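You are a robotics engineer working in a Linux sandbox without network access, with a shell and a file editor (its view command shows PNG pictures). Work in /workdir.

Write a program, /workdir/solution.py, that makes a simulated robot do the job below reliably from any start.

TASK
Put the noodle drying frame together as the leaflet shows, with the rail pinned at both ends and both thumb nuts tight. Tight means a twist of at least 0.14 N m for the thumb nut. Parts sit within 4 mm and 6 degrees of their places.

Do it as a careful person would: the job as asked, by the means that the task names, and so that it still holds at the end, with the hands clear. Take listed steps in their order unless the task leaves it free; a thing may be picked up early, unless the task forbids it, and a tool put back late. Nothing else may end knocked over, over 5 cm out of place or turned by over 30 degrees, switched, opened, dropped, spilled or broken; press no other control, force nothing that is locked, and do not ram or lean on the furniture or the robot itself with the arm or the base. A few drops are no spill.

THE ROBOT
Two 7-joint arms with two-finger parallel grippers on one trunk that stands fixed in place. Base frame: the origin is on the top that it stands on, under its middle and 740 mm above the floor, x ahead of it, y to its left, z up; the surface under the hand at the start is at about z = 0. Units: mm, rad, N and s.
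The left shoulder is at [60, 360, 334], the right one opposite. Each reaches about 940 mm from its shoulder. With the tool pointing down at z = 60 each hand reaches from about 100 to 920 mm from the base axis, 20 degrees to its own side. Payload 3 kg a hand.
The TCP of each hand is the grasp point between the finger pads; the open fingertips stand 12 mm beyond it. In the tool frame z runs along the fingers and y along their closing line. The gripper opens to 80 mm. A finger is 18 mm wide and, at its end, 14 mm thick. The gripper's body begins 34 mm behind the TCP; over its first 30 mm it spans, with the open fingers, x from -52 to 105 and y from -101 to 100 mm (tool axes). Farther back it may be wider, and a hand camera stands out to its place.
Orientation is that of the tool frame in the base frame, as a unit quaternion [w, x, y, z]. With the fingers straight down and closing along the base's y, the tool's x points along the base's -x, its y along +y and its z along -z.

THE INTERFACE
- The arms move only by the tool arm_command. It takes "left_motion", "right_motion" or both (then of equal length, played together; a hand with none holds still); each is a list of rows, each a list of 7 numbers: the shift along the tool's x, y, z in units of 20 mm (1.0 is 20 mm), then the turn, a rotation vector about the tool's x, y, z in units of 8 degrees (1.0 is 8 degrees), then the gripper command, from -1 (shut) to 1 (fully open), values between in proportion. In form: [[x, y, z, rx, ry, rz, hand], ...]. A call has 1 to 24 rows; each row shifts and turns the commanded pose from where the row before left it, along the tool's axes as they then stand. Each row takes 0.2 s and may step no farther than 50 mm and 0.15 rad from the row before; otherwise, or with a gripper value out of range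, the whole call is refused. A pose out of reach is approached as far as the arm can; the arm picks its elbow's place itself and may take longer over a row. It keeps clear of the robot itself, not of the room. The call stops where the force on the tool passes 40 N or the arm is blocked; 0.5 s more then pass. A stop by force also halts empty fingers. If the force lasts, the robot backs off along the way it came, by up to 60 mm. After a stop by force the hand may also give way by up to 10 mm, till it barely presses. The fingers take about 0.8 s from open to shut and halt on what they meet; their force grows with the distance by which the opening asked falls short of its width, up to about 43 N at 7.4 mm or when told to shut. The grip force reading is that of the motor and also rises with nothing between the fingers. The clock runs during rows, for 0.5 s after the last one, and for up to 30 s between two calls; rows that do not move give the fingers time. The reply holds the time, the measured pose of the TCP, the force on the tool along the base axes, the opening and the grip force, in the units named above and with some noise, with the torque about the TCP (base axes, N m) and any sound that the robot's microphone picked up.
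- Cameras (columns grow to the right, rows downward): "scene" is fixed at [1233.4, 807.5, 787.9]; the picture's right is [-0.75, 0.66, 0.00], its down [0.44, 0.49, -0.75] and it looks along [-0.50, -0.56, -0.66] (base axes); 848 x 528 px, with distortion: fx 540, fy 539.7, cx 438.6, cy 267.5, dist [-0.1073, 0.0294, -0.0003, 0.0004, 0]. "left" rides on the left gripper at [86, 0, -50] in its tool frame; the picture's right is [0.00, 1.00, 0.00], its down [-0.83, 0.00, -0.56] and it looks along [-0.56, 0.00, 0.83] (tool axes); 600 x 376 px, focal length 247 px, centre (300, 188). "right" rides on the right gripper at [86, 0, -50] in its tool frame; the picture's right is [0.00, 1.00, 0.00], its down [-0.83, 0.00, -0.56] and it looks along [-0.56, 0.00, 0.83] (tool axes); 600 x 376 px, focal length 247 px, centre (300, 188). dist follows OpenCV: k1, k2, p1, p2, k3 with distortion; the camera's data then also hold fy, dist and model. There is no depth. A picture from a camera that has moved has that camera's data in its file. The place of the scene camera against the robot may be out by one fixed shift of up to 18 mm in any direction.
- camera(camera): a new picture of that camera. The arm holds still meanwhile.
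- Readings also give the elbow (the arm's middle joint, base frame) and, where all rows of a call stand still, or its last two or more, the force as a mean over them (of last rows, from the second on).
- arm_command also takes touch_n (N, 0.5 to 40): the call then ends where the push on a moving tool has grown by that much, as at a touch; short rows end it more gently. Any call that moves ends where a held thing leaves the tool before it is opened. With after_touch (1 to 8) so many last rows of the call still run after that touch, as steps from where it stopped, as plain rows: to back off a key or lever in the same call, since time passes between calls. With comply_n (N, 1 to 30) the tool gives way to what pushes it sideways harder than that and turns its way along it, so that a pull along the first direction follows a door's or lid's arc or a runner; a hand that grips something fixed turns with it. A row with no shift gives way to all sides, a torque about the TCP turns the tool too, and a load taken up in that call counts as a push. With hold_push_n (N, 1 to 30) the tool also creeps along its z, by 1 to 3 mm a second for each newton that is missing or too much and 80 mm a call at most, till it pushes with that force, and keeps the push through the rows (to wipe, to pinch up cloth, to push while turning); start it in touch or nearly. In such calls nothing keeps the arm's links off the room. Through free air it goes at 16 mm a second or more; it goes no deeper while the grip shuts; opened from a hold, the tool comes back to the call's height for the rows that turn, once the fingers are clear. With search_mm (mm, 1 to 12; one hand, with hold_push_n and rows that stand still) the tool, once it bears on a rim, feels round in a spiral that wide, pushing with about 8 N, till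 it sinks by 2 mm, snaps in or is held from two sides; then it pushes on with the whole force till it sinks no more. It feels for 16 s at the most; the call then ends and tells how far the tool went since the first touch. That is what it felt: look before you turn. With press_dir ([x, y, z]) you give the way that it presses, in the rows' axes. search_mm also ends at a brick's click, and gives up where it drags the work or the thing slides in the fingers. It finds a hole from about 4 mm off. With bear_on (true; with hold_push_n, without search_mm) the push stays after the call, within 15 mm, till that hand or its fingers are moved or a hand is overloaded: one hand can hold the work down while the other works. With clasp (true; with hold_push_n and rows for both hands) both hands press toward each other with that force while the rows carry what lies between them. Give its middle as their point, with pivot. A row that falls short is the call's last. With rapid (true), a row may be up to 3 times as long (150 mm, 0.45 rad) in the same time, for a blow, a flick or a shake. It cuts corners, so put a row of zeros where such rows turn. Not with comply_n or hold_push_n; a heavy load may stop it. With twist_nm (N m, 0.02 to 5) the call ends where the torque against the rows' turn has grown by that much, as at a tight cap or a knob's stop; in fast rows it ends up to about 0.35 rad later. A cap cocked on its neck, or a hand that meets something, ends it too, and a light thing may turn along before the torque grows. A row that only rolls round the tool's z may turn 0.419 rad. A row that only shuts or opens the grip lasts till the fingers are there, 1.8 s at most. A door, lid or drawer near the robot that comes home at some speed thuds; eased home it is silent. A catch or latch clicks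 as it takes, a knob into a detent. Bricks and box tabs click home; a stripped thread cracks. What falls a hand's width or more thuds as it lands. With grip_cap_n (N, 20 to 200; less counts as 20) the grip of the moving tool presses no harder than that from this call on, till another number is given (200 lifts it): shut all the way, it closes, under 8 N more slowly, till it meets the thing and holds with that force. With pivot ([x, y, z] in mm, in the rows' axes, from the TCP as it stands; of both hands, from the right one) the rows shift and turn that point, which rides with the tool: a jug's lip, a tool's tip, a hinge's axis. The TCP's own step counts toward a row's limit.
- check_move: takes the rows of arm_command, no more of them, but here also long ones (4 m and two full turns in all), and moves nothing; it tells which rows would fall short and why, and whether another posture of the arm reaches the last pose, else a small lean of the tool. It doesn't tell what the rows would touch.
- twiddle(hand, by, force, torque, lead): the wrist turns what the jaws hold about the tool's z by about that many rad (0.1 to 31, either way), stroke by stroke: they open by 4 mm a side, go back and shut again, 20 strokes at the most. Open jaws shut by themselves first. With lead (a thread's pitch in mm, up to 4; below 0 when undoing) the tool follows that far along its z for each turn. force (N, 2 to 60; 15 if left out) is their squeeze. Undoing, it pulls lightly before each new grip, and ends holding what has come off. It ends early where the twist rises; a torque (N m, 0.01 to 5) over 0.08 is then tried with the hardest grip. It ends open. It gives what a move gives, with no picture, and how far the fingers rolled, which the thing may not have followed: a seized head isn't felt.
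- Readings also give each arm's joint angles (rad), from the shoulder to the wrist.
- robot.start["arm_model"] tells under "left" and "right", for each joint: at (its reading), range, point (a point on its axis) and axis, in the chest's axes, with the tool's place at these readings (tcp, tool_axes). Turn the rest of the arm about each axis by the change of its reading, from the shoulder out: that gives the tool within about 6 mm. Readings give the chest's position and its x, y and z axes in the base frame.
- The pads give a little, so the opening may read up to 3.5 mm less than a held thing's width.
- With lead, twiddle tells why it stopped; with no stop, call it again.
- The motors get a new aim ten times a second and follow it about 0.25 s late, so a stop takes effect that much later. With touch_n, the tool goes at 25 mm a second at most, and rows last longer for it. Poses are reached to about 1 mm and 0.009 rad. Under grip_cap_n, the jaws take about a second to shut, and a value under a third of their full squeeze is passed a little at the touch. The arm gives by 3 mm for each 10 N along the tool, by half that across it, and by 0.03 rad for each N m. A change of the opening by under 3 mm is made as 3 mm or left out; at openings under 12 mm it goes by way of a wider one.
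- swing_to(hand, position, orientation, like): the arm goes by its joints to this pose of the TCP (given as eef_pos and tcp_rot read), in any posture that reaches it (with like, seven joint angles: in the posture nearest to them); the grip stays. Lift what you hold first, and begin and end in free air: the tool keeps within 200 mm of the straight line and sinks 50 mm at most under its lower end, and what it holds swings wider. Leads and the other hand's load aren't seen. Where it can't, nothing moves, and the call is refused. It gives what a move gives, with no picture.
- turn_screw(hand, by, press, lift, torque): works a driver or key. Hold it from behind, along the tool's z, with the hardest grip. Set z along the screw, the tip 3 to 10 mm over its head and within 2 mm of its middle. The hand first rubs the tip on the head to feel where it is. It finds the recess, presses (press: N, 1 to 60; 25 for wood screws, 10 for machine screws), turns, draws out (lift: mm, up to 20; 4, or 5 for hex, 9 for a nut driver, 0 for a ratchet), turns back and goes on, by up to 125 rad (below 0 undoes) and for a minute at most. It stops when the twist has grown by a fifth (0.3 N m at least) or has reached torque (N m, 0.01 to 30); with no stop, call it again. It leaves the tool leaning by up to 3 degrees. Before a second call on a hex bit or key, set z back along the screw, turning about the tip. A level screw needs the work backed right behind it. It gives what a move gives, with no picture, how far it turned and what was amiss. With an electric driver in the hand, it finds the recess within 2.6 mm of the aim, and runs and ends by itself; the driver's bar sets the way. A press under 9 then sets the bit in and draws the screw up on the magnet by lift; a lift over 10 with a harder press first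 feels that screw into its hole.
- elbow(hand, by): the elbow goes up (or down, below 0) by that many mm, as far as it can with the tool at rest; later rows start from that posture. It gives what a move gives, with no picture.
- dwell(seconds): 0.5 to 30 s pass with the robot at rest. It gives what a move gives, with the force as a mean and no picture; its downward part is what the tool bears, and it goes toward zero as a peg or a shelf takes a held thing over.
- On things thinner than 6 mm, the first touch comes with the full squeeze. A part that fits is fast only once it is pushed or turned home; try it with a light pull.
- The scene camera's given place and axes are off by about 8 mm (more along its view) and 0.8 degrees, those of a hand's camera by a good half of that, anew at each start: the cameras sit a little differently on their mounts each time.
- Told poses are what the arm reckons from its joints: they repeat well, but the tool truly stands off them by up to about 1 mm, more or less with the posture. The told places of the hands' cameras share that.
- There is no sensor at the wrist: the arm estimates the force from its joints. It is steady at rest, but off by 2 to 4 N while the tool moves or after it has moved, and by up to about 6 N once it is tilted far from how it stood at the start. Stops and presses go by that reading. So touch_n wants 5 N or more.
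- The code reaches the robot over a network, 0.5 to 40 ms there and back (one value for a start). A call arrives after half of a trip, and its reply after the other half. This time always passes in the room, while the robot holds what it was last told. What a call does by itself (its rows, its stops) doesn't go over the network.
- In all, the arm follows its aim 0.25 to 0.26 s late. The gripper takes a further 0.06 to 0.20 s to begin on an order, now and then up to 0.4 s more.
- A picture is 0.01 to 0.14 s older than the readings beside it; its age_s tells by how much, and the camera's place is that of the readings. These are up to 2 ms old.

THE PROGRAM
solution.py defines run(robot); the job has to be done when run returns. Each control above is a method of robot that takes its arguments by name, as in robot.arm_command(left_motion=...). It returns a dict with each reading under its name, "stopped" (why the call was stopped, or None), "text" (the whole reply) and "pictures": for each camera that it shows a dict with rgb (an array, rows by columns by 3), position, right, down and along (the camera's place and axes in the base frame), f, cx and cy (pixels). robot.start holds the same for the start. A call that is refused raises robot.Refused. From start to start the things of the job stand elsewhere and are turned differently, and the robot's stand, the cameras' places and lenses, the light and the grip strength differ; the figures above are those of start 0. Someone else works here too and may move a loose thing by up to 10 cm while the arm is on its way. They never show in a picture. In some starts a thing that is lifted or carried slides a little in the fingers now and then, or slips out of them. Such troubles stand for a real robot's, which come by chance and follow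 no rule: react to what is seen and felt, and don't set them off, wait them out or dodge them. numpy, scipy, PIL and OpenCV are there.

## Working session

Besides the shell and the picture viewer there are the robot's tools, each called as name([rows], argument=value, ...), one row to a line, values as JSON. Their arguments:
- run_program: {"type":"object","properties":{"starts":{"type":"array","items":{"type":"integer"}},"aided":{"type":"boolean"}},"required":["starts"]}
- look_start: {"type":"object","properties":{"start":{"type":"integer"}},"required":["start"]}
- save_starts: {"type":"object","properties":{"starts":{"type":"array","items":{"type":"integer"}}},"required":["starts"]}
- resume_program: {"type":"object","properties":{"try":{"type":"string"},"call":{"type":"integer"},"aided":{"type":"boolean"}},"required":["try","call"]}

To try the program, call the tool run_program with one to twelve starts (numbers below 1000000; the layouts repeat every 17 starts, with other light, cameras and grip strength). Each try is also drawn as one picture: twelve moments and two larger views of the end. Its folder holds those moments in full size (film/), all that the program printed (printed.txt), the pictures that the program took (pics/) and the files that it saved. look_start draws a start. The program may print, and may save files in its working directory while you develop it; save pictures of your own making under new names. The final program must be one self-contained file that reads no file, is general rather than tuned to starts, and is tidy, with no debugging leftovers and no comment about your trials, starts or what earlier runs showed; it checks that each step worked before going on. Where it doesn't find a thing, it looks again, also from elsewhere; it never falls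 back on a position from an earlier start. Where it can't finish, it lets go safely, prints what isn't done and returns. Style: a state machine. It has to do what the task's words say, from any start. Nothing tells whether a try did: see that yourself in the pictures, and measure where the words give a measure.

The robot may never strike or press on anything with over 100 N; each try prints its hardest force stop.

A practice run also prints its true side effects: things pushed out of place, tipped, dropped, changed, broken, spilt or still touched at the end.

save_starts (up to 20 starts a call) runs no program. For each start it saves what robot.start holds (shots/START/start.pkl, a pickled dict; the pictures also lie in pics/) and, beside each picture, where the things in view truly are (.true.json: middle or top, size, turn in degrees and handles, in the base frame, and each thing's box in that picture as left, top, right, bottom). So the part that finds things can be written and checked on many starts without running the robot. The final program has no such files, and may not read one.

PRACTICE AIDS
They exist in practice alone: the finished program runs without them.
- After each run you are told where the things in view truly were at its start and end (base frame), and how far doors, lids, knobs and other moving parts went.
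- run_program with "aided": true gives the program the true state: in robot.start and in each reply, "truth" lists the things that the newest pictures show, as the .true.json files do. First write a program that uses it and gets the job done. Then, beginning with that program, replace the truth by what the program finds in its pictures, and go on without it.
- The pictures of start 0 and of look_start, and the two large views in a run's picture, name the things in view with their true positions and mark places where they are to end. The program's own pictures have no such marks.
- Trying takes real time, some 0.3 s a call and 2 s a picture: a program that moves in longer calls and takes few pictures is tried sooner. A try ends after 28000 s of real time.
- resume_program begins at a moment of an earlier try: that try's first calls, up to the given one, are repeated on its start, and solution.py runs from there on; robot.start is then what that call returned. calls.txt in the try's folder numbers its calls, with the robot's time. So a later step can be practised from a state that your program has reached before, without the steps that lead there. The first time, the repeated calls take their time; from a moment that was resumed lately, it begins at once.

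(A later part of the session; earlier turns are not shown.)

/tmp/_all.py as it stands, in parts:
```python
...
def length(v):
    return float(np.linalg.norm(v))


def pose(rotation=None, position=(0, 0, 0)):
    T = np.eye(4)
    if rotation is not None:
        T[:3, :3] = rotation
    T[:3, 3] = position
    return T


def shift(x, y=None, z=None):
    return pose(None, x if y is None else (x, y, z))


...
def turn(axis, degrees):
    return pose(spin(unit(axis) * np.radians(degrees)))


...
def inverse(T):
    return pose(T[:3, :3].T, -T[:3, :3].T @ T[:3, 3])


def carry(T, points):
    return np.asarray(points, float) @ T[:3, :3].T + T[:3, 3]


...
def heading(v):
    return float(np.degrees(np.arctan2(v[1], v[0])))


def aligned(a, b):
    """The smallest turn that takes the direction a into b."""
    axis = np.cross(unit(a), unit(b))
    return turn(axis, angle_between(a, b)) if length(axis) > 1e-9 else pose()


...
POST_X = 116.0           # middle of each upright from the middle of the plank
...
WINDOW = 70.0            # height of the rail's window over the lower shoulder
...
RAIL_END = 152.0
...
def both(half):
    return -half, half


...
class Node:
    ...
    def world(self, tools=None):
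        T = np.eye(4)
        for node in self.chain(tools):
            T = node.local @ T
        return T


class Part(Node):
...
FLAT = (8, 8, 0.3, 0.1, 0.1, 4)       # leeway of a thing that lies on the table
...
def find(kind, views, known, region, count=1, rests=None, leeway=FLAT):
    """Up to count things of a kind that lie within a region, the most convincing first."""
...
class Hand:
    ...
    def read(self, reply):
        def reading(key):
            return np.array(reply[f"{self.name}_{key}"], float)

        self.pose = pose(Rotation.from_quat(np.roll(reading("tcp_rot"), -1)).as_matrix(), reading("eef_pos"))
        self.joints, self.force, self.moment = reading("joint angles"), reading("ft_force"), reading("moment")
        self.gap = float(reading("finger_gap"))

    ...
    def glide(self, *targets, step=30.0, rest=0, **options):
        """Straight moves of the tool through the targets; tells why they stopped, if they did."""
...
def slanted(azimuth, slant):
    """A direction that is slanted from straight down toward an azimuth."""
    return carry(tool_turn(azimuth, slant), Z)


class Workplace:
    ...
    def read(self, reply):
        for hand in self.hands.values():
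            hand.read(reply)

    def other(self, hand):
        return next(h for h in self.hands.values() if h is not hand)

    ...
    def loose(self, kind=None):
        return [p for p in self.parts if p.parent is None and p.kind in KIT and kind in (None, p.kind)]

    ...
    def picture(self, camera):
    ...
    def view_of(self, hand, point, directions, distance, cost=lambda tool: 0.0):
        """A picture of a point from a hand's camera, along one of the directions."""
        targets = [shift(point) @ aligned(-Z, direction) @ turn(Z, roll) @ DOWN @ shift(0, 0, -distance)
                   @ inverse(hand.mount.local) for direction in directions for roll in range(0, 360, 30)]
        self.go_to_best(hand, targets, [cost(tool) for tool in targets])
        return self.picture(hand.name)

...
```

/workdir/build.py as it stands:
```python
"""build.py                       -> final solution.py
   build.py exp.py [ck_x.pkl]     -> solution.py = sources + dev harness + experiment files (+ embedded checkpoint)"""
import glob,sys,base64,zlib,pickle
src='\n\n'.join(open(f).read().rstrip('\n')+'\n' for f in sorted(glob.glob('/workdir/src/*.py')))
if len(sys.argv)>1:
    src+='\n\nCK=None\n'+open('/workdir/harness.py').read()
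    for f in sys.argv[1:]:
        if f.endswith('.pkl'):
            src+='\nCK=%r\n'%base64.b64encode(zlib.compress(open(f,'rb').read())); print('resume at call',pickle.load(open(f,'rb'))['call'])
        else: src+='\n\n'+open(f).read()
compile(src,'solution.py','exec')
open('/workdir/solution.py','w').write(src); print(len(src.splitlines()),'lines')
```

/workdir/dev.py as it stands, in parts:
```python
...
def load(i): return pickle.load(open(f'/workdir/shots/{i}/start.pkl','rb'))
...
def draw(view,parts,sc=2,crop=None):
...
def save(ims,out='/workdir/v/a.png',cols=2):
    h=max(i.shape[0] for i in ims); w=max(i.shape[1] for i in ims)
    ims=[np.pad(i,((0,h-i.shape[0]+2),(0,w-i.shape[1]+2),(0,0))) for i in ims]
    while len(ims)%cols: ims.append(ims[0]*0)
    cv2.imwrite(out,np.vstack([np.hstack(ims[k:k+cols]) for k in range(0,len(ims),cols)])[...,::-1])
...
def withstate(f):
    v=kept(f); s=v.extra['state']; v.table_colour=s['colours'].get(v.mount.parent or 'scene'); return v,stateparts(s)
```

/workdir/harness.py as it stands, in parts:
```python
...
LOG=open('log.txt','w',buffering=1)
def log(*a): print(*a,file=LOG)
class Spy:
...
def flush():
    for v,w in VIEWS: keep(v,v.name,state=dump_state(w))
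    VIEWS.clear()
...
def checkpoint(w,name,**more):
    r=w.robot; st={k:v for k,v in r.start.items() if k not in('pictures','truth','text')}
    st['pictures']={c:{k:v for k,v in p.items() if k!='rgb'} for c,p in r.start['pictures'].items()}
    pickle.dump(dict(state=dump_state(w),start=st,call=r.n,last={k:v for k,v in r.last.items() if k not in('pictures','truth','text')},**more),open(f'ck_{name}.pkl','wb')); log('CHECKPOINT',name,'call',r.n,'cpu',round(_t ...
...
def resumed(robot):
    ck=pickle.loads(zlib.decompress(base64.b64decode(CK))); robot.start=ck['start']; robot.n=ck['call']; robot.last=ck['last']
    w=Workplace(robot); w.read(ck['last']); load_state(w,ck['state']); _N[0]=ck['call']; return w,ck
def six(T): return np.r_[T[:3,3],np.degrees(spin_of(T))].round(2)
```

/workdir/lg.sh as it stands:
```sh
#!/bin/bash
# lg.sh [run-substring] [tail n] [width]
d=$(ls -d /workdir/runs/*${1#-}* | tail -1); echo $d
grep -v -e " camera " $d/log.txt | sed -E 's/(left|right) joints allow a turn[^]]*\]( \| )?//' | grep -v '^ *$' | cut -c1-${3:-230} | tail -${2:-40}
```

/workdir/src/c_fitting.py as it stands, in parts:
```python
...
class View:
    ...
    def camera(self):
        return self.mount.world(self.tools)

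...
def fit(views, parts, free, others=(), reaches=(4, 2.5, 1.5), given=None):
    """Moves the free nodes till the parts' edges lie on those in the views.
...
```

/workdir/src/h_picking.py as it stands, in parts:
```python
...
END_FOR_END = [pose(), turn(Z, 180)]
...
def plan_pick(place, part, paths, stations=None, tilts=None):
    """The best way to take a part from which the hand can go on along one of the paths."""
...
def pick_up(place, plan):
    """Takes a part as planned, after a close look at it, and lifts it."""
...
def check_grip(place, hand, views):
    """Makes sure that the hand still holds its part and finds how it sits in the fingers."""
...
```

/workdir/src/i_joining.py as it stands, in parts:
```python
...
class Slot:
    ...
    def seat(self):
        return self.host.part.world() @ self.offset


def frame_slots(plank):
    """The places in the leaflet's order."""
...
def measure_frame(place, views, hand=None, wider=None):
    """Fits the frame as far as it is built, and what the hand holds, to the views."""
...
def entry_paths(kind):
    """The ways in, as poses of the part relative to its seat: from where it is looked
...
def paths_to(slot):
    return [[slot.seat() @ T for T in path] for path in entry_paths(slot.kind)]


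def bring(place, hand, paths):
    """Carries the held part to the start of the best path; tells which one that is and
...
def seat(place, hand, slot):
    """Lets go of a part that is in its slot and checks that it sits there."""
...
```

```bash
cd /workdir && cat src/h_picking.py src/i_joining.py x4.py sv.py dev.py
```

```text
# ----------------------------------------------------------------------------
# Choosing a grip and picking a part up
# ----------------------------------------------------------------------------

def handling(**values):
    return SimpleNamespace(**values)


ANY_WAY_ROUND = [turn(Z, a) for a in range(0, 360, 15)]
END_FOR_END = [pose(), turn(Z, 180)]

# centre and axis: where and along what the part is gripped; stations: how far ahead of
# that; bite: how far the fingertips reach below it; slack: opening over its width
HANDLING = {
    "upright": handling(centre=(0, 0, 55), axis=Z, stations=(0,), tilts=(20, 15, 10, 0), bite=6,
                        slack=(14, 8), symmetry=END_FOR_END),
    "rail": handling(centre=(0, 0, 0), axis=X, stations=(-RAIL_END + 12,), tilts=(25, 20, 15), bite=8,
                     slack=(14, 8), symmetry=END_FOR_END + [turn(X, 180), turn(Y, 180)]),
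    "arm": handling(centre=(0, 0, 11), axis=Y, stations=(0,), tilts=(0, -12, 12, -24, 24), bite=8,
                    slack=(14, 8), symmetry=END_FOR_END),
    "pin": handling(centre=(0, 0, 10), axis=Z, stations=(-7,), tilts=(-60, -67, 15, 0), bite=4.7,
                    slack=(14, 8), symmetry=ANY_WAY_ROUND),
    "nut": handling(centre=(0, 0, 8), axis=Z, stations=(0,), tilts=(0,), bite=5.5,
                    slack=(14, 8), symmetry=ANY_WAY_ROUND),
    "rod": handling(centre=(0, 0, 0), axis=X, stations=(0, -30, -60), tilts=(0, 15, -15, -30), bite=5,
                    slack=(12,), symmetry=END_FOR_END),
}
HOVER = 45.0
RETREAT = 40.0


def fingertip_depth(tilt):
    """How far the lowest corner of the fingers stands under the TCP."""
    return 12 * np.cos(np.radians(tilt)) + 9 * abs(np.sin(np.radians(tilt)))


def width_of(part, grip):
    """The part's width between the fingers of a tool whose pose is given in the part's axes."""
    if part.kind in ("pin", "nut", "rod"):
        return {"pin": 18.0, "nut": 24.8, "rod": 12.0}[part.kind]
    return float(np.ptp(carry(inverse(grip), corners(part.shape.hull).reshape(-1, 3))[:, 1]))


def grip_groups(part, stations, tilts):
    """Groups of equivalent tool poses on a resting part, each with its cost."""
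    h, T = HANDLING[part.kind], part.world()
    centre, axis = carry(T, h.centre), T[:3, :3] @ h.axis
    standing = abs(axis[2]) > 0.7
    yaws = [range(0, 360, 15)] if standing else [[heading(axis)], [heading(-axis)]]
    for (j, station), (k, tilt), group in itertools.product(enumerate(stations), enumerate(tilts), yaws):
        height = max(centre[2] - h.bite, 2.5) + fingertip_depth(tilt)
        yield 0.4 * j + 0.3 * k, [shift(*centre[:2], height) @ turn(Z, yaw) @ shift(station, 0, 0)
                                  @ tool_turn(0, tilt) for yaw in group]


def best_route(hand, routes, opening, obstacles, near=None):
    """Of the routes of the tool, the one that the arm follows best: cost, index, first posture."""
    routes = np.array(routes)
    bulk = hand.arm.hand_bulk(opening).moved(routes)
    gaps = bulk.gaps(obstacles, 8)
    costs = np.where(gaps.min((1, 2)) > 0.8, (8 - gaps[..., :len(hand.arm.palm)].min((1, 2))) / 8, np.inf)
    usable = np.flatnonzero(np.isfinite(costs))
    if not len(usable):
        return np.inf, None, None
    strain, joints = hand.arm.postures(routes[usable], obstacles, near)
    best = np.argmin(strain + costs[usable])
    return strain[best] + costs[usable[best]], usable[best], joints[best, 0]


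def tool_routes(part, grip, paths):
    """The tool's routes that take a part so gripped along one of the paths, any way round."""
    routes = [[T @ S @ grip for T in path] for path in paths for S in HANDLING[part.kind].symmetry]
    return [route + [route[-1] @ shift(0, 0, -RETREAT)] for route in routes]


def pick_options(place, part, stations, tilts):
    """Yields the ways in which a hand can take a resting part."""
    obstacles = place.obstacles(ignoring=[part])
    own = part.shape.hull.moved(part.world())
    for hand, (cost, tools) in itertools.product(place.hands.values(), list(grip_groups(part, stations, tilts))):
        width = width_of(part, inverse(part.world()) @ tools[0])
        if hand.arm.palm.moved(tools[0]).gaps(own).min() < 0.5:
            continue
        routes = [[shift(0, 0, rise) @ tool for rise in (HOVER + 10, 25, 12, 0)] for tool in tools]
        for k, slack in enumerate(HANDLING[part.kind].slack):
            strain, best, joints = best_route(hand, routes, width + slack, obstacles, hand.joints)
            if np.isfinite(strain):
                yield SimpleNamespace(cost=cost + strain + k, hand=hand, part=part, width=width, opening=width + slack,
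                                      grip=inverse(part.world()) @ tools[best], joints=joints)
                break


def plan_pick(place, part, paths, stations=None, tilts=None):
    """The best way to take a part from which the hand can go on along one of the paths."""
    h, best = HANDLING[part.kind], None
    obstacles = place.obstacles(ignoring=[part])
    for option in sorted(pick_options(place, part, stations or h.stations, tilts or h.tilts), key=lambda o: o.cost):
        if best is None or option.cost < best.cost:
            option.cost += best_route(option.hand, tool_routes(part, option.grip, paths), option.width + 5, obstacles)[0]
            if np.isfinite(option.cost) and (best is None or option.cost < best.cost):
                best = option
    return best


IN_HAND = (2, 0.4, 2, 0.4, 3, 0.4)     # leeway of a held part, in the tool's axes


def between_pads(part, local):
    """A held part's pose once the pads have squared and centred it."""
    h = HANDLING[part.kind]
    if part.kind in ("pin", "nut", "rod"):
        axis = local[:3, :3] @ h.axis
        square = aligned(axis, axis * (1, 0, 1))
    else:
        across = local[:3, np.abs(local[1, :3]).argmax()]
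        square = aligned(across, Y * np.sign(across[1]))
    local = square @ local
    return shift(0, -carry(local, h.centre)[1], 0) @ local


def pick_up(place, plan):
    """Takes a part as planned, after a close look at it, and lifts it."""
    hand, part = plan.hand, plan.part
    place.park(place.other(hand))
    hand.set_fingers(OPEN)
    place.travel(hand, plan.joints, shift(0, 0, HOVER + 10) @ part.world() @ plan.grip)
    view = place.picture(hand.name)
    if place.check_loose([view], part.local[:3, 3]):
        raise Trouble("something has been moved")
    tool = part.world() @ plan.grip
    hand.opening = plan.opening
    hand.glide(shift(0, 0, HOVER) @ tool, rest=3)
    if hand.glide(shift(0, 0, 18) @ tool, tool, step=9, rest=1):
        raise Trouble(f"the hand met something over the {part.kind}")
    hand.set_fingers(0)
    if abs(hand.gap - plan.width + 1.5) > 3.5:
        hand.set_fingers(plan.opening)
        hand.glide(shift(0, 0, HOVER) @ hand.aim)
        raise Trouble(f"the fingers missed the {part.kind}")
    part.local, part.parent = between_pads(part, inverse(hand.pose) @ part.local), hand.name
    hand.load = part
    hand.glide(shift(0, 0, 10) @ hand.aim, shift(0, 0, HOVER + 10) @ hand.aim, step=15)


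def check_grip(place, hand, views):
    """Makes sure that the hand still holds its part and finds how it sits in the fingers."""
    part = hand.load
    if hand.gap < width_of(part, inverse(part.local)) - 5:
        raise Trouble(f"the {part.kind} has slipped out of the fingers")
    before = part.local
    first = fit(views, [part], {part: IN_HAND}, place.parts)
    if first.share[part] < 0.85:
        fitted, part.local = part.local, before
        search(views, part, place.parts, (14, 0, 14, 0, 20, 0))
        if fit(views, [part], {part: IN_HAND}, place.parts).amount[part] < 1.1 * first.amount[part]:
            part.local = fitted


def let_go(hand, slack):
    """Opens the fingers a little and draws the hand back."""
    hand.set_fingers(max(hand.gap, width_of(hand.load, inverse(hand.load.local))) + slack)
    hand.load = None
    hand.glide(hand.aim @ shift(0, 0, -15), hand.aim @ shift(0, 0, -RETREAT), step=12)
# ----------------------------------------------------------------------------
# Putting parts into the frame
# ----------------------------------------------------------------------------

# Leeway of the plank on the table and of each part in its place
PLAY = {
    "plank": (1.5, 1.5, 0.7, 0.05, 0.05, 0.4),
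    "upright": (0.4, 0.4, 0.4, 1, 1, 1),
    "rail": (1.5, 0.8, 0.5, 1, 0.3, 0.3),
    "pin": (0.5, 0.5, 0.5, 1, 1, 0.1),
    "arm": (0.4, 0.4, 0.4, 1, 1, 1.2),
    "nut": (0.3, 0.3, 1, 0.5, 0.5, 0.1),
    "rod": (2, 1.5, 1, 0.1, 0.4, 0.5),
}

# depth: how far the part goes in; hover: where it is brought first; peek: how far it is
# held aside there to show its place; corner: the corner that goes in first, leaning by
# lean degrees, dip deep and aside by lead, before it is slid home and set straight
ENTRIES = {
    "upright": handling(depth=TENON, hover=TENON + 16, peek=5, corner=(8, 15, -TENON), lean=8, dip=2.2, lead=-1.3),
    "arm": handling(depth=20, hover=50, peek=45, corner=(8.5, 10.5, 0), lean=11, dip=1.8, lead=1.3),
    "pin": handling(depth=SHANK, hover=SHANK + 12, peek=20, corner=None),
    "nut": handling(depth=0, hover=14, peek=0, corner=None),
    "rod": handling(depth=10, hover=34, peek=0, corner=None),
}


class Slot:
    """A place in the frame: on which other place's part it sits, and where."""

    def __init__(self, kind, host, offset):
        self.kind, self.host, self.offset, self.part = kind, host, offset, None

    def seat(self):
        return self.host.part.world() @ self.offset


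def frame_slots(plank):
    """The places in the leaflet's order."""
    base = SimpleNamespace(part=plank)
    uprights = [Slot("upright", base, shift(side * POST_X, 0, PLANK_TOP)) for side in both(1)]
    rail = Slot("rail", base, shift(0, 0, PLANK_TOP + WINDOW))
    height = PLANK_TOP + SHOULDER + NOTCH_FLOOR + ROD_RADIUS
    return (uprights + [rail] + [Slot("pin", rail, shift(side * PIN_X, 0, 10)) for side in both(1)]
            + [Slot("arm", host, shift(0, 0, SHOULDER)) for host in uprights]
            + [Slot("nut", host, shift(0, 0, SHOULDER + ARM_TOP)) for host in uprights]
            + [Slot("rod", base, shift(0, y, height)) for y in NOTCHES])


def levelled(T):
    return shift(*T[:2, 3], 0) @ turn(Z, heading(T[:3, 0]))


def measure_frame(place, views, hand=None, wider=None):
    """Fits the frame as far as it is built, and what the hand holds, to the views."""
    place.plank.local = levelled(place.plank.local)
    free = {p: PLAY[p.kind] for p in place.parts if p is place.plank or isinstance(p.parent, Part)}
    free.update(wider or {})
    if hand and hand.load:
        free[hand.load] = IN_HAND
    parts = list(free)
    free.update({v.tools[v.mount.parent]: (1, 1, 1, 0.15, 0.15, 0.15) for v in views
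                 if v.mount.parent and not (hand and v.mount is hand.mount)})
    return fit(views, parts, free, place.parts)


def entry_paths(kind):
    """The ways in, as poses of the part relative to its seat: from where it is looked
    at, over the rim, and on till it sits."""
    e, paths = ENTRIES[kind], []
    for sx, sy in itertools.product(both(1), both(1)) if e.corner else ((1, 1), (-1, 1)):
        start = [shift(-sx * e.peek, 0, e.hover), shift(0, 0, e.hover)]
        if not e.corner:
            paths.append(start + [shift(0, 0, e.depth + 3), shift(0, 0, e.depth - 5), pose()])
            continue

        def leaning(share, aside, height):
            lean = pose(spin(np.radians(e.lean * share) * np.array([-sy, sx, 0])))
            return shift(sx * aside, sy * aside, e.depth + height) @ about(np.multiply(e.corner, (sx, sy, 1)), lean)

        home = -np.sign(e.lead)
        paths.append(start + [leaning(1, e.lead, 4), leaning(1, e.lead, -e.dip), leaning(1, home * 1.3, -e.dip),
                              leaning(0.5, home * 1.3, -e.dip - 1), leaning(0, home * 1.2, -e.dip - 3),
                              leaning(0, home, -e.dip - 7), shift(sx * home * 0.7, sy * home * 0.7, 0)])
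    return paths


def paths_to(slot):
    return [[slot.seat() @ T for T in path] for path in entry_paths(slot.kind)]


def bring(place, hand, paths):
    """Carries the held part to the start of the best path; tells which one that is and
    relabels the part so that it follows the path as it stands."""
    part = hand.load
    symmetry = HANDLING[part.kind].symmetry
    routes = tool_routes(part, inverse(part.local), paths)
    cost, best, joints = best_route(hand, routes, hand.gap + 5, place.obstacles_for(hand), hand.joints)
    if not np.isfinite(cost):
        raise Trouble(f"the {part.kind} cannot be brought to its place as it is held")
    part.local = part.local @ inverse(symmetry[best % len(symmetry)])
    place.travel(hand, joints, routes[best][0])
    return best // len(symmetry)


def lower_into(place, hand, slot):
    """Brings the held part to its slot and sets it in from above."""
    part, entry = hand.load, ENTRIES[slot.kind]
    path = entry_paths(slot.kind)[bring(place, hand, paths_to(slot))]

    def tools(poses):
        return [slot.seat() @ T @ inverse(part.local) for T in poses]

    def height():
        return (inverse(slot.seat()) @ hand.pose @ part.local)[2, 3]

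    for attempt in range(4):
        views = [place.picture(hand.name)]
        check_grip(place, hand, views)
        measure_frame(place, views, hand)
        hand.glide(*tools(path[1:3]), step=10, rest=1)
        force = hand.force
        stopped = hand.glide(*tools(path[3:-1]), step=1.6, touch_n=16)
        print('entered',slot.kind,stopped,(inverse(slot.seat()) @ hand.pose @ part.local)[:3,3].round(1),hand.force-force,file=LOG)
        if not stopped and height() < path[-2][2, 3] + 1.5:
            hand.glide(shift(0, 0, -0.8) @ tools(path[-1:])[0], step=4, touch_n=10)
            print('home',(inverse(slot.seat()) @ hand.pose @ part.local)[:3,3].round(1),hand.force-force,file=LOG)
            if height() < 2.5:
                return
        hand.glide(shift(0, 0, entry.hover - height()) @ hand.aim, *tools(path[:1]), step=8)
    raise Trouble(f"the {slot.kind} does not go in")


def seat(place, hand, slot):
    """Lets go of a part that is in its slot and checks that it sits there."""
    part = hand.load
    let_go(hand, 5 if slot.kind == "rod" else 10)
    part.parent, part.local, slot.part = slot.host.part, slot.offset, part
    hand.set_fingers(OPEN)
    views = [place.picture(hand.name), place.picture("scene")]
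    result = measure_frame(place, views, hand, {part: np.add(PLAY[part.kind], (0, 0, 2, 0, 0, 0))})
    print('seated',part.kind,six(inverse(slot.offset)@part.local),{p.kind:round(s,2) for p,s in result.share.items()},six(place.plank.local),file=LOG)
def run(robot):
    robot=Spy(robot)
    try:
        if CK: w,ck=resumed(robot)
        else: w=Workplace(robot); w.survey(); checkpoint(w,'survey')
        slots=frame_slots(w.plank)
        for slot in slots[:2]:
            plans=[p for p in (plan_pick(w,u,paths_to(slot)) for u in w.loose(slot.kind)) if p]
            plan=min(plans,key=lambda p:p.cost); pick_up(w,plan); hand=plan.hand
            check_grip(w,hand,[w.picture(hand.name)])
            lower_into(w,hand,slot); seat(w,hand,slot)
        checkpoint(w,'uprights')
    finally: flush()
"""sv.py run cols width names... : overlay of the saved state on saved views (name! = no overlay)"""
from dev import *
d=sorted(glob.glob('/workdir/runs/*'+sys.argv[1]+'*'))[-1] if sys.argv[1]!='-' else sorted(glob.glob('/workdir/runs/*'))[-1]
ims=[]
for n in sys.argv[4:]:
    crop=None
    if ':' in n: n,c=n.split(':'); crop=[int(x) for x in c.split(',')]
    f=glob.glob(f'{d}/v{int(n.rstrip("!")):03d}?.pkl')[0]; v,P=withstate(f)
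    im=draw(v,[] if n.endswith('!') else [p for p in P if p.kind!='leaflet'],4 if crop else 2,crop); im=fitin(im,int(sys.argv[3])); cv2.putText(im,v.name,(3,14),0,.5,(255,255,0),1); ims.append(im)
save(ims,cols=int(sys.argv[2])); print('ok',d)
import glob,os,pickle,json,sys
_src=''.join(open(f).read()+'\n\n' for f in sorted(glob.glob('/workdir/src/*.py')))
open('/tmp/_all.py','w').write(_src)
exec(compile(_src,'/tmp/_all.py','exec'))
np.set_printoptions(precision=2,suppress=True,linewidth=170)
def pk(f): return pickle.load(open(f,'rb'))['pic']
def load(i): return pickle.load(open(f'/workdir/shots/{i}/start.pkl','rb'))
def truth(i):
    d={}
    for c in ('scene','left','right'):
        for t in json.load(open(f'/workdir/shots/{i}/pics/000_{c}.true.json'))['things']:
            d[(t['name'],tuple(t['centre']))]=t
    return [d[k] for k in sorted(d)]
def draw(view,parts,sc=2,crop=None):
    im=cv2.resize(view.rgb,None,fx=sc,fy=sc,interpolation=cv2.INTER_CUBIC)
    for p in parts:
        m=view.match(p,parts,1.5)
        px=view.project(carry(p.world(view.tools),m.points))
        for q,e in zip(px,m.errors):
            cv2.circle(im,tuple(int(round(x)) for x in (q+.5)*sc-.5),1,(0,255,0) if abs(e)<.5 else (255,255,0) if abs(e)<1 else (255,0,255),-1)
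    if crop: im=im[crop[1]*sc:crop[3]*sc,crop[0]*sc:crop[2]*sc]
    return im
def save(ims,out='/workdir/v/a.png',cols=2):
    h=max(i.shape[0] for i in ims); w=max(i.shape[1] for i in ims)
    ims=[np.pad(i,((0,h-i.shape[0]+2),(0,w-i.shape[1]+2),(0,0))) for i in ims]
    while len(ims)%cols: ims.append(ims[0]*0)
    cv2.imwrite(out,np.vstack([np.hstack(ims[k:k+cols]) for k in range(0,len(ims),cols)])[...,::-1])
def face(view,T,o,eu,ev,u0,u1,v0,v1,s=10,grid=5):
    us=(np.arange(u0*s,u1*s)+0.)/s; vs=np.arange(v0*s,v1*s)/s
    V,U=np.meshgrid(vs,us,indexing='ij')
    P=carry(T,np.array(o,float)+U[...,None]*np.array(eu,float)+V[...,None]*np.array(ev,float))
    im=cv2.remap(view.rgb,view.project(P).astype('f4'),None,cv2.INTER_CUBIC)
    ov=im.copy(); gu=range(int(np.ceil(u0/grid))*grid,int(u1),grid); gv=range(int(np.ceil(v0/grid))*grid,int(v1),grid)
    for u in gu: ov[:,int((u-u0)*s)]=(0,255,255)
    for v in gv: ov[int((v-v0)*s)]=(0,255,255)
    im=cv2.addWeighted(im,.7,ov,.3,0)
    for u in gu: cv2.putText(im,str(u),(int((u-u0)*s)+1,10),0,.35,(255,255,255),1)
    for v in gv: cv2.putText(im,str(v),(0,int((v-v0)*s)-1),0,.35,(255,255,255),1)
    return im
def kept(f,mounts=None):
    d=pickle.load(open(f,'rb')); mounts={} if mounts is None else mounts
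    m=mounts.setdefault(d['owner'],Node(d['mount'],d['owner']))
    v=View(dict(rgb=d['rgb'],f=d['focal'][0],fy=d['focal'][1],cx=d['centre'][0]+.5,cy=d['centre'][1]+.5,dist=d['dist']),m,{k:Node(T) for k,T in d['tools'].items()},Boxes(*d['bulk']))
    v.name=os.path.basename(f)[:-4]; v.extra=d; return v
def fitin(im,w=540):
    return cv2.resize(im,(w,int(w*im.shape[0]/im.shape[1])),interpolation=cv2.INTER_AREA)
def stateparts(s):
    P=[Part(k,T) for k,T,_,_ in s['parts']]
    for p,(_,_,par,ex) in zip(P,s['parts']): p.parent=P[par] if isinstance(par,int) else par
    return P
def withstate(f):
    v=kept(f); s=v.extra['state']; v.table_colour=s['colours'].get(v.mount.parent or 'scene'); return v,stateparts(s)
```

```bash
cd /workdir && ls runs runs/010_start2 runs/010_start2/film && tail -5 runs/010_start2/calls.txt && ./lg.sh 010 50 200
```

```text
runs:
002_start1
003_start0
004_start0
005_start0
006_start0
007_start0
007_start15
007_start2
007_start4
007_start5
007_start9
008_start2
009_start2
010_start2

runs/010_start2:
calls.txt
ck_uprights.pkl
film
film.png
log.txt
pics
printed.txt
solution.py
v028l.pkl
v029l.pkl
v030l.pkl
v031l.pkl
v032s.pkl
v033l.pkl
v034l.pkl
v035l.pkl
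v036l.pkl
v037s.pkl

runs/010_start2/film:
00_42s.png
01_49s.png
02_56s.png
03_64s.png
04_70s.png
05_70s.png
06_76s.png
07_83s.png
08_91s.png
09_96s.png
10_96s.png
11_96s.png
62 93.4 s arm_command
63 95.0 s arm_command
64 96.1 s arm_command
65 96.2 s camera
66 96.2 s camera
/workdir/runs/010_start2
#28 t=44.1 arm_c l [546.6, 114.2, 153.5] F[-0.6, 1.5, -2.4] gap 80.0 {'rows': 2} 
#29 t=47.1 swing l [724.1, 449.3, 71.9] F[-0.6, -0.3, -2.1] gap 80.0 {'dq': 0.008} 
   = v028l
#31 t=48.7 arm_c l [724.1, 449.3, 62.8] F[-0.5, 0.3, -1.9] gap 60.0 {'rows': 4} 
#32 t=50.5 arm_c l [724.7, 448.7, 17.4] F[-0.6, 0.3, -0.8] gap 60.0 {'rows': 6} 
#33 t=52.3 arm_c l [724.8, 448.8, 17.4] F[-1.5, -0.1, 0.6] gap 45.8 {'rows': 2} 
#34 t=53.7 arm_c l [723.8, 449.0, 72.0] F[-1.2, -0.1, -3.2] gap 45.8 {'rows': 4} 
   = v029l
#36 t=55.8 swing l [687.1, 261.4, 200.3] F[-0.8, 1.6, -1.4] gap 45.8 {'dq': 0.006} 
#37 t=57.5 swing l [630.4, 54.5, 123.4] F[2.4, -0.5, 0.1] gap 45.8 {'dq': 0.006} 
   = v030l
#39 t=59.3 arm_c l [638.8, 38.2, 114.5] F[0.6, -0.4, 0.6] gap 45.8 {'rows': 6} 
#40 t=64.3 arm_c l [631.0, 48.5, 98.2] F[1.2, -0.9, 0.2] gap 45.8 {'touch_n': 16, 'rows': 22} 
entered upright None [-0.9 -1.1 15.4] [ 0.6 -0.5 -0.4]
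#41 t=65.8 arm_c l [630.8, 49.0, 83.8] F[0.1, -0.2, 6.2] gap 45.8 {'touch_n': 10, 'rows': 5} 
home [-0.5 -0.9  1. ] [-0.5  0.2  5.6]
#42 t=67.4 arm_c l [630.7, 48.9, 83.8] F[0.7, -0.7, 1.5] gap 56.9 {'rows': 2} 
#43 t=68.9 arm_c l [634.8, 86.5, 95.8] F[0.4, -1.1, 0.9] gap 56.9 {'rows': 5} 
#44 t=70.2 arm_c l [634.8, 86.5, 95.7] F[0.4, -1.1, 0.8] gap 79.8 {'rows': 2} 
   = v031l
   = v032s
seated upright [ 0.29  0.07  0.49 -0.07  0.2   0.04] {'plank': np.float64(0.99), 'upright': np.float64(0.98)} [644.76 156.95  -0.03  -0.    -0.01  82.68]
#47 t=71.6 arm_c l [634.8, 86.5, 95.7] F[0.4, -1.0, 0.8] gap 79.8 {'rows': 2} 
#48 t=73.2 swing l [665.3, 247.5, 96.0] F[0.8, 0.4, -0.4] gap 79.8 {'dq': 0.014} 
#49 t=74.6 swing l [725.4, 375.3, 71.5] F[-1.6, 0.8, -1.6] gap 79.8 {'dq': 0.038} 
   = v033l
#51 t=76.2 arm_c l [725.6, 376.0, 62.3] F[-0.4, 0.4, -1.5] gap 59.8 {'rows': 4} 
#52 t=78.0 arm_c l [724.7, 375.7, 16.4] F[-0.8, 0.8, -1.6] gap 59.8 {'rows': 6} 
#53 t=79.1 arm_c l [724.9, 375.5, 16.7] F[-1.3, 0.9, -1.7] gap 45.8 {'rows': 2} 
#54 t=80.4 arm_c l [725.1, 375.4, 72.1] F[0.2, 1.6, -3.0] gap 45.8 {'rows': 4} 
   = v034l
#56 t=82.5 swing l [668.7, 349.8, 200.4] F[0.6, -0.2, -0.4] gap 45.8 {'dq': 0.026} 
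#57 t=84.0 swing l [660.4, 275.2, 124.6] F[2.3, 0.4, -0.1] gap 45.8 {'dq': 0.021} 
   = v035l
#59 t=85.8 arm_c l [672.0, 287.1, 113.1] F[-0.1, -0.4, 0.2] gap 45.8 {'rows': 6} 
#60 t=90.8 arm_c l [662.4, 279.0, 99.7] F[1.2, 0.5, 0.2] gap 45.8 {'touch_n': 16, 'rows': 22} 
entered upright None [ 0.7 -1.  16.1] [1.3 0.9 0. ]
#61 t=92.3 arm_c l [662.0, 278.5, 84.5] F[0.3, 0.0, 4.1] gap 45.8 {'touch_n': 10, 'rows': 5} 
home [ 0.4 -0.9  0.9] [0.4 0.4 3.9]
#62 t=93.4 arm_c l [661.9, 279.0, 82.6] F[1.8, 0.0, 0.8] gap 56.9 {'rows': 2} 
#63 t=95.0 arm_c l [666.7, 316.1, 97.2] F[0.8, -0.1, 1.2] gap 56.9 {'rows': 5} 
#64 t=96.1 arm_c l [666.7, 316.0, 97.1] F[0.8, -0.1, 1.1] gap 79.8 {'rows': 2} 
   = v036l
   = v037s
seated upright [-0.54  0.07  1.09  0.1  -0.2  -0.07] {'plank': np.float64(0.98), 'upright': np.float64(0.96)} [645.14 156.85  -0.17  -0.    -0.01  82.15]
CHECKPOINT uprights call 66 cpu 2.8
```

View /workdir/start0/pics/000_scene.png

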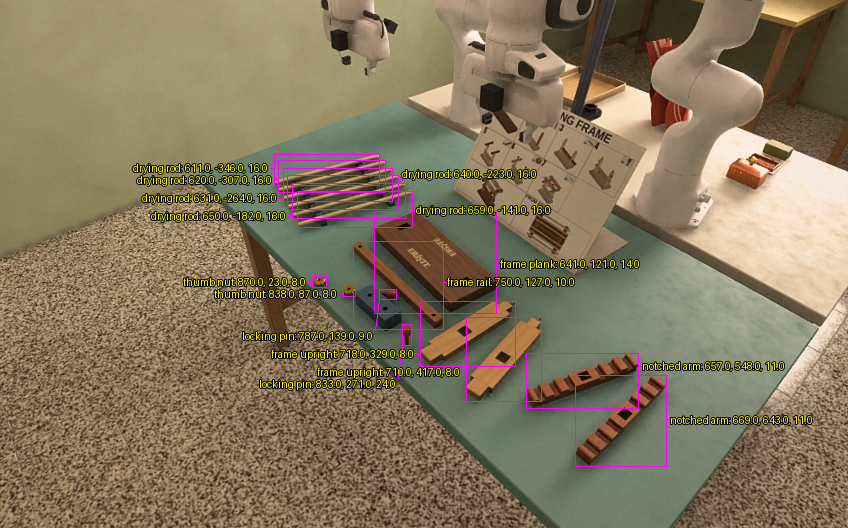

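```bash
cd /workdir && python3 sv.py 010 2 640 30 36 37:250,100,650,400 && cat runs/010_start2/printed.txt | head
```

```text
ok /workdir/runs/010_start2
```

View /workdir/v/a.png

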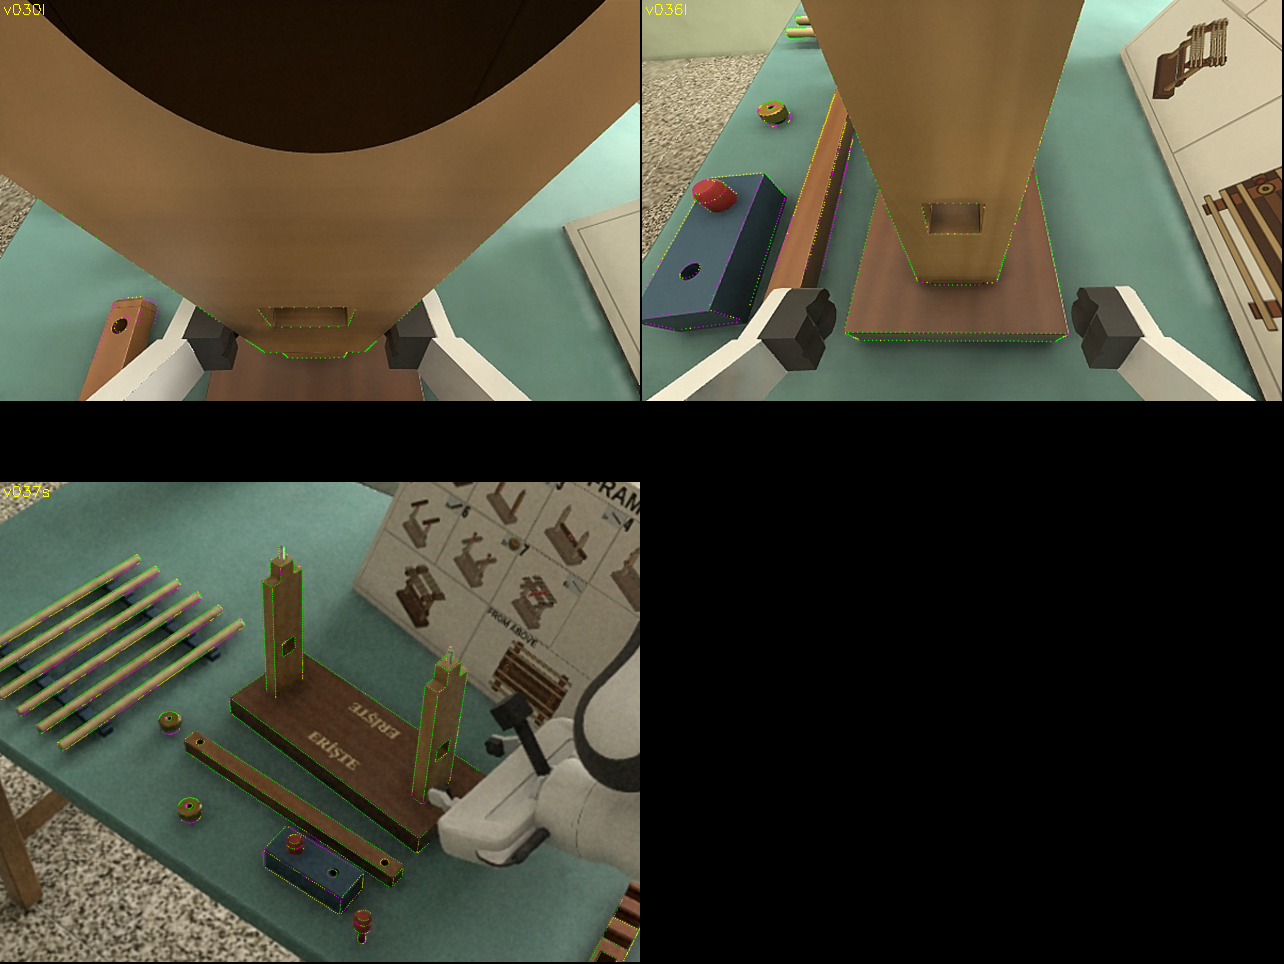

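```bash
cd /workdir && python3 - <<'E'
import re
s=open('src/i_joining.py').read()
s=s.replace('''def paths_to(slot):
    return [[slot.seat() @ T for T in path] for path in entry_paths(slot.kind)]
''','''def paths_to(slot):
    if slot.kind == "rail":
        stroke = np.linspace(-RAIL_END - POST_X - 45, -RAIL_SHORT, 8)
        return [[slot.seat() @ S @ shift(x, 0, 0) for x in stroke] for S in END_FOR_END]
    return [[slot.seat() @ T for T in path] for path in entry_paths(slot.kind)]
''')
s=s.replace('''

class Slot:''','''RAIL_SHORT = 22.0        # how far short of its place the rail's first stroke ends


class Slot:''')
s+='''

def window_line(place, facing):
    """The rail's pose in the middle of both windows, with its x on the side of facing."""
    a, b = sorted((carry(p.world(), (0, 0, WINDOW)) for p in place.parts if p.kind == "upright"),
                  key=lambda middle: middle @ facing)
    level = turn(Z, heading(b - a))
    return shift((a + b) / 2) @ aligned(level[:3, 0], b - a) @ level, length(b - a) / 2


def thread_rail(place, hand, slot):
    """Slides the held rail through both windows while the other hand watches from the far end."""
    part, watcher = hand.load, place.other(hand)
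    facing = (slot.seat() @ END_FOR_END[bring(place, hand, paths_to(slot))])[:3, 0]
    place.view_of(watcher, carry(slot.seat(), (0, 0, 0)) + (POST_X + 175) * facing,
                  [slanted(heading(-facing), slant) for slant in (90, 78, 66)], 0)

    def look():
        views = [place.picture(camera) for camera in (hand.name, watcher.name, "scene")]
        check_grip(place, hand, views)
        r=measure_frame(place, views, hand)
        print('  look',{p.kind:round(float(s),2) for p,s in r.share.items()},'rail',six(inverse(window_line(place,facing)[0])@hand.pose@part.local@shift(RAIL_END,0,0)),'inhand',six(part.local),'plank',six(place.plank.local),[six(p.local) for p in place.parts if p.kind=='upright'],file=LOG)

    def tool(tip):
        return window_line(place, facing)[0] @ shift(tip - RAIL_END, 0, 0) @ inverse(part.local)

    look()
    for side in both(1):
        face = side * POST_X - 8
        for tip in (-25, -12, -3, 8):
            hand.glide(tool(face + tip), step=8, rest=1)
            look()
    hand.glide(tool(RAIL_END - RAIL_SHORT), step=8, rest=1)
    look()
'''
open('src/i_joining.py','w').write(s)
h=open('harness.py').read()
h=h.replace("def six(T)","""def slots_of(w):
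    slots=frame_slots(w.plank)
    for s in slots:
        if s.host.part is not None:
            c=[p for p in w.parts if p.kind==s.kind and isinstance(p.parent,Part) and length(p.world()[:3,3]-s.seat()[:3,3])<14]
            s.part=c[0] if c else None
    return slots
def truths(robot,*names): return [(t['name'],t['centre'],{k:v for k,v in t.items() if k not in('name','centre','box','size')}) for t in getattr(robot,'lasttruth',[]) if any(n in t['name'] for n in names)]
def six(T)""")
open('harness.py','w').write(h)
E
cat > x5.py <<'E'
def run(robot):
    robot=Spy(robot)
    try:
        w,ck=resumed(robot)
        slots=slots_of(w); slot=slots[2]
        plan=plan_pick(w,w.loose('rail')[0],paths_to(slot)); log(plan.hand.name,plan.cost,six(plan.grip)); pick_up(w,plan); hand=plan.hand
        check_grip(w,hand,[w.picture(hand.name)]); log('inhand',six(hand.load.local))
        thread_rail(w,hand,slot)
        log(truths(robot,'frame'))
        checkpoint(w,'threaded')
    finally: flush()
E
python3 build.py x5.py runs/010_start2/ck_uprights.pkl
```

```text
resume at call 66
1814 lines
```

resume_program(try="010_start2", call=66, aided=true)

```text
start 2: the program crashed; ended at 106 s after 5 calls; force stops 0; side effects: none; picture: runs/011_start2/film.png
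truly, at the start (base frame, mm): frame plank middle [645.0, 156.0, 14.0], turned 82.0 degrees; frame upright middle [691.0, 377.0, 8.0], turned 0.0 degrees; notched arm middle [739.0, 521.0, 11.0], turned -87.0 degrees; locking pin middle [817.0, 202.0, 26.0], turned 90.0 degrees; frame upright middle [690.0, 448.0, 8.0], turned 3.0 degrees; notched arm middle [617.0, 631.0, 11.0], turned 87.0 degrees; locking pin middle [850.0, 311.0, 24.0], turned 171.0 degrees; frame rail middle [762.0, 149.0, 10.0], turned 87.0 degrees; drying rod middle [691.0, -308.0, 16.0], turned 175.0 degrees; drying rod middle [694.0, -268.0, 16.0], turned 175.0 degrees; drying rod middle [699.0, -224.0, 16.0], turned 175.0 degrees; drying rod middle [703.0, -183.0, 16.0], turned 175.0 degrees; drying rod middle [707.0, -141.0, 16.0], turned 175.0 degrees; drying rod middle [711.0, -99.0, 16.0], turned 175.0 degrees; thumb nut middle [747.0, -43.0, 8.0], turned -110.0 degrees; thumb nut middle [833.0, 67.0, 8.0], turned -143.0 degrees
truly, at the end (base frame, mm): frame plank middle [646.0, 156.0, 14.0], turned 82.0 degrees; frame upright middle [661.0, 270.0, 118.0], turned -97.0 degrees; notched arm middle [739.0, 521.0, 11.0], turned -87.0 degrees; locking pin middle [817.0, 202.0, 26.0], turned 90.0 degrees; frame upright middle [630.0, 42.0, 118.0], turned -98.0 degrees; notched arm middle [617.0, 631.0, 11.0], turned 87.0 degrees; locking pin middle [850.0, 311.0, 24.0], turned 171.0 degrees; frame rail middle [762.0, 149.0, 10.0], turned 87.0 degrees; drying rod middle [691.0, -308.0, 16.0], turned 175.0 degrees; drying rod middle [694.0, -268.0, 16.0], turned 175.0 degrees; drying rod middle [699.0, -224.0, 16.0], turned 175.0 degrees; drying rod middle [703.0, -183.0, 16.0],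 turned 175.0 degrees; drying rod middle [707.0, -141.0, 16.0], turned 175.0 degrees; drying rod middle [711.0, -99.0, 16.0], turned 175.0 degrees; thumb nut middle [669.0, -49.0, 8.0], turned -100.0 degrees; thumb nut middle [833.0, 67.0, 8.0], turned -143.0 degrees
Traceback (most recent call last):
  File "solution.py", line 1807, in run
    plan=plan_pick(w,w.loose('rail')[0],paths_to(slot)); log(plan.hand.name,plan.cost,six(plan.grip)); pick_up(w,plan); hand=plan.hand
                                                                                                       ~~~~~~~^^^^^^^^
  File "solution.py", line 1508, in pick_up
    raise Trouble("something has been moved")
<run_path>.Trouble: something has been moved
```

```bash
cd /workdir && ./lg.sh 011 20 200; ls runs/011_start2; python3 sv.py 011 1 900 67
```

```text
/workdir/runs/011_start2
right 2.6436451264061622 [-140.     -0.03    7.06    0.05  160.03    0.3 ]
#67 t=99.2 swing l [329.9, 719.6, 380.7] F[0.5, 0.1, -0.1] gap 79.8 {'dq': 0.04} 
#68 t=100.8 arm_c r [329.6, -719.7, 379.7] F[0.6, 0.6, -0.6] gap 80.0 {'rows': 2} 
#69 t=103.0 swing r [708.1, -463.5, 233.7] F[-0.7, 1.1, -0.2] gap 80.0 {'dq': 0.015} 
#70 t=105.8 swing r [755.4, 8.0, 72.5] F[-0.9, 0.3, -1.2] gap 80.0 {'dq': 0.008} 
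   = v067r
calls.txt
film
film.png
log.txt
pics
printed.txt
solution.py
v067r.pkl
ok /workdir/runs/011_start2
```

View /workdir/v/a.png

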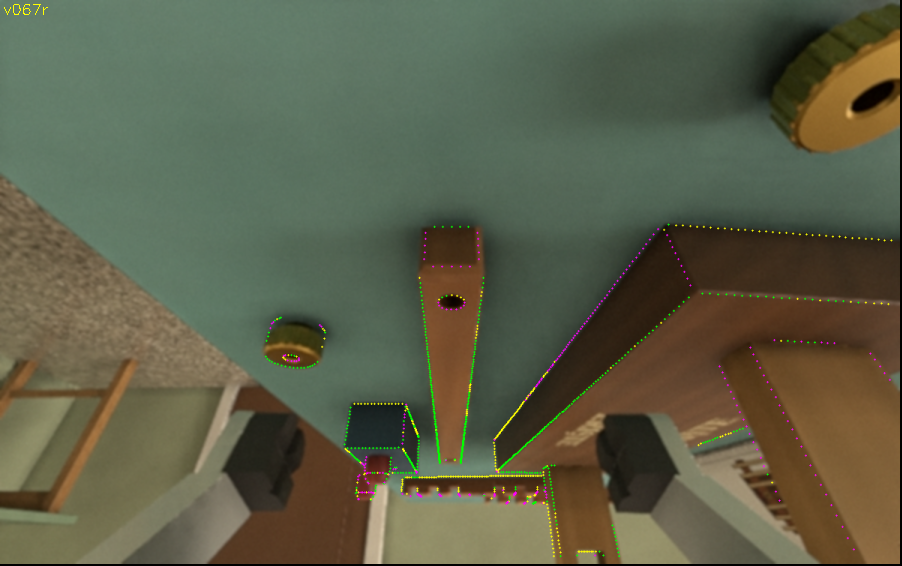

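```bash
cd /workdir && python3 - <<'E'
from dev import *
v,P=withstate('runs/011_start2/v067r.pkl')
P=[p for p in P]
r=find('nut',[v],P,((600,760),(-120,20)))
print([(p.local[:3,3],p.score) for p in r])
n=Part('nut',shift(669,-49,0))
fit([v],[n],{n:FLAT},P,(10,6,4,2))
print(n.local[:3,3], v.camera[:3,3])
ims=[draw(v,[n],5,(490,0,600,110)), draw(v,[],5,(490,0,600,110))]
n2=[p for p in P if p.kind=='nut' and p.local[0,3]>800][0]
ims+= [draw(v,[n2],9,(165,198,226,259)),draw(v,[],9,(165,198,226,259))]
save([i[::-1,::-1] for i in ims],cols=2)
E
```

```text
[(array([668.55, -50.58,   0.07]), 0.6858629395294715)]
[669.06 -49.88   0.09] [751.11 -92.01  89.15]
```

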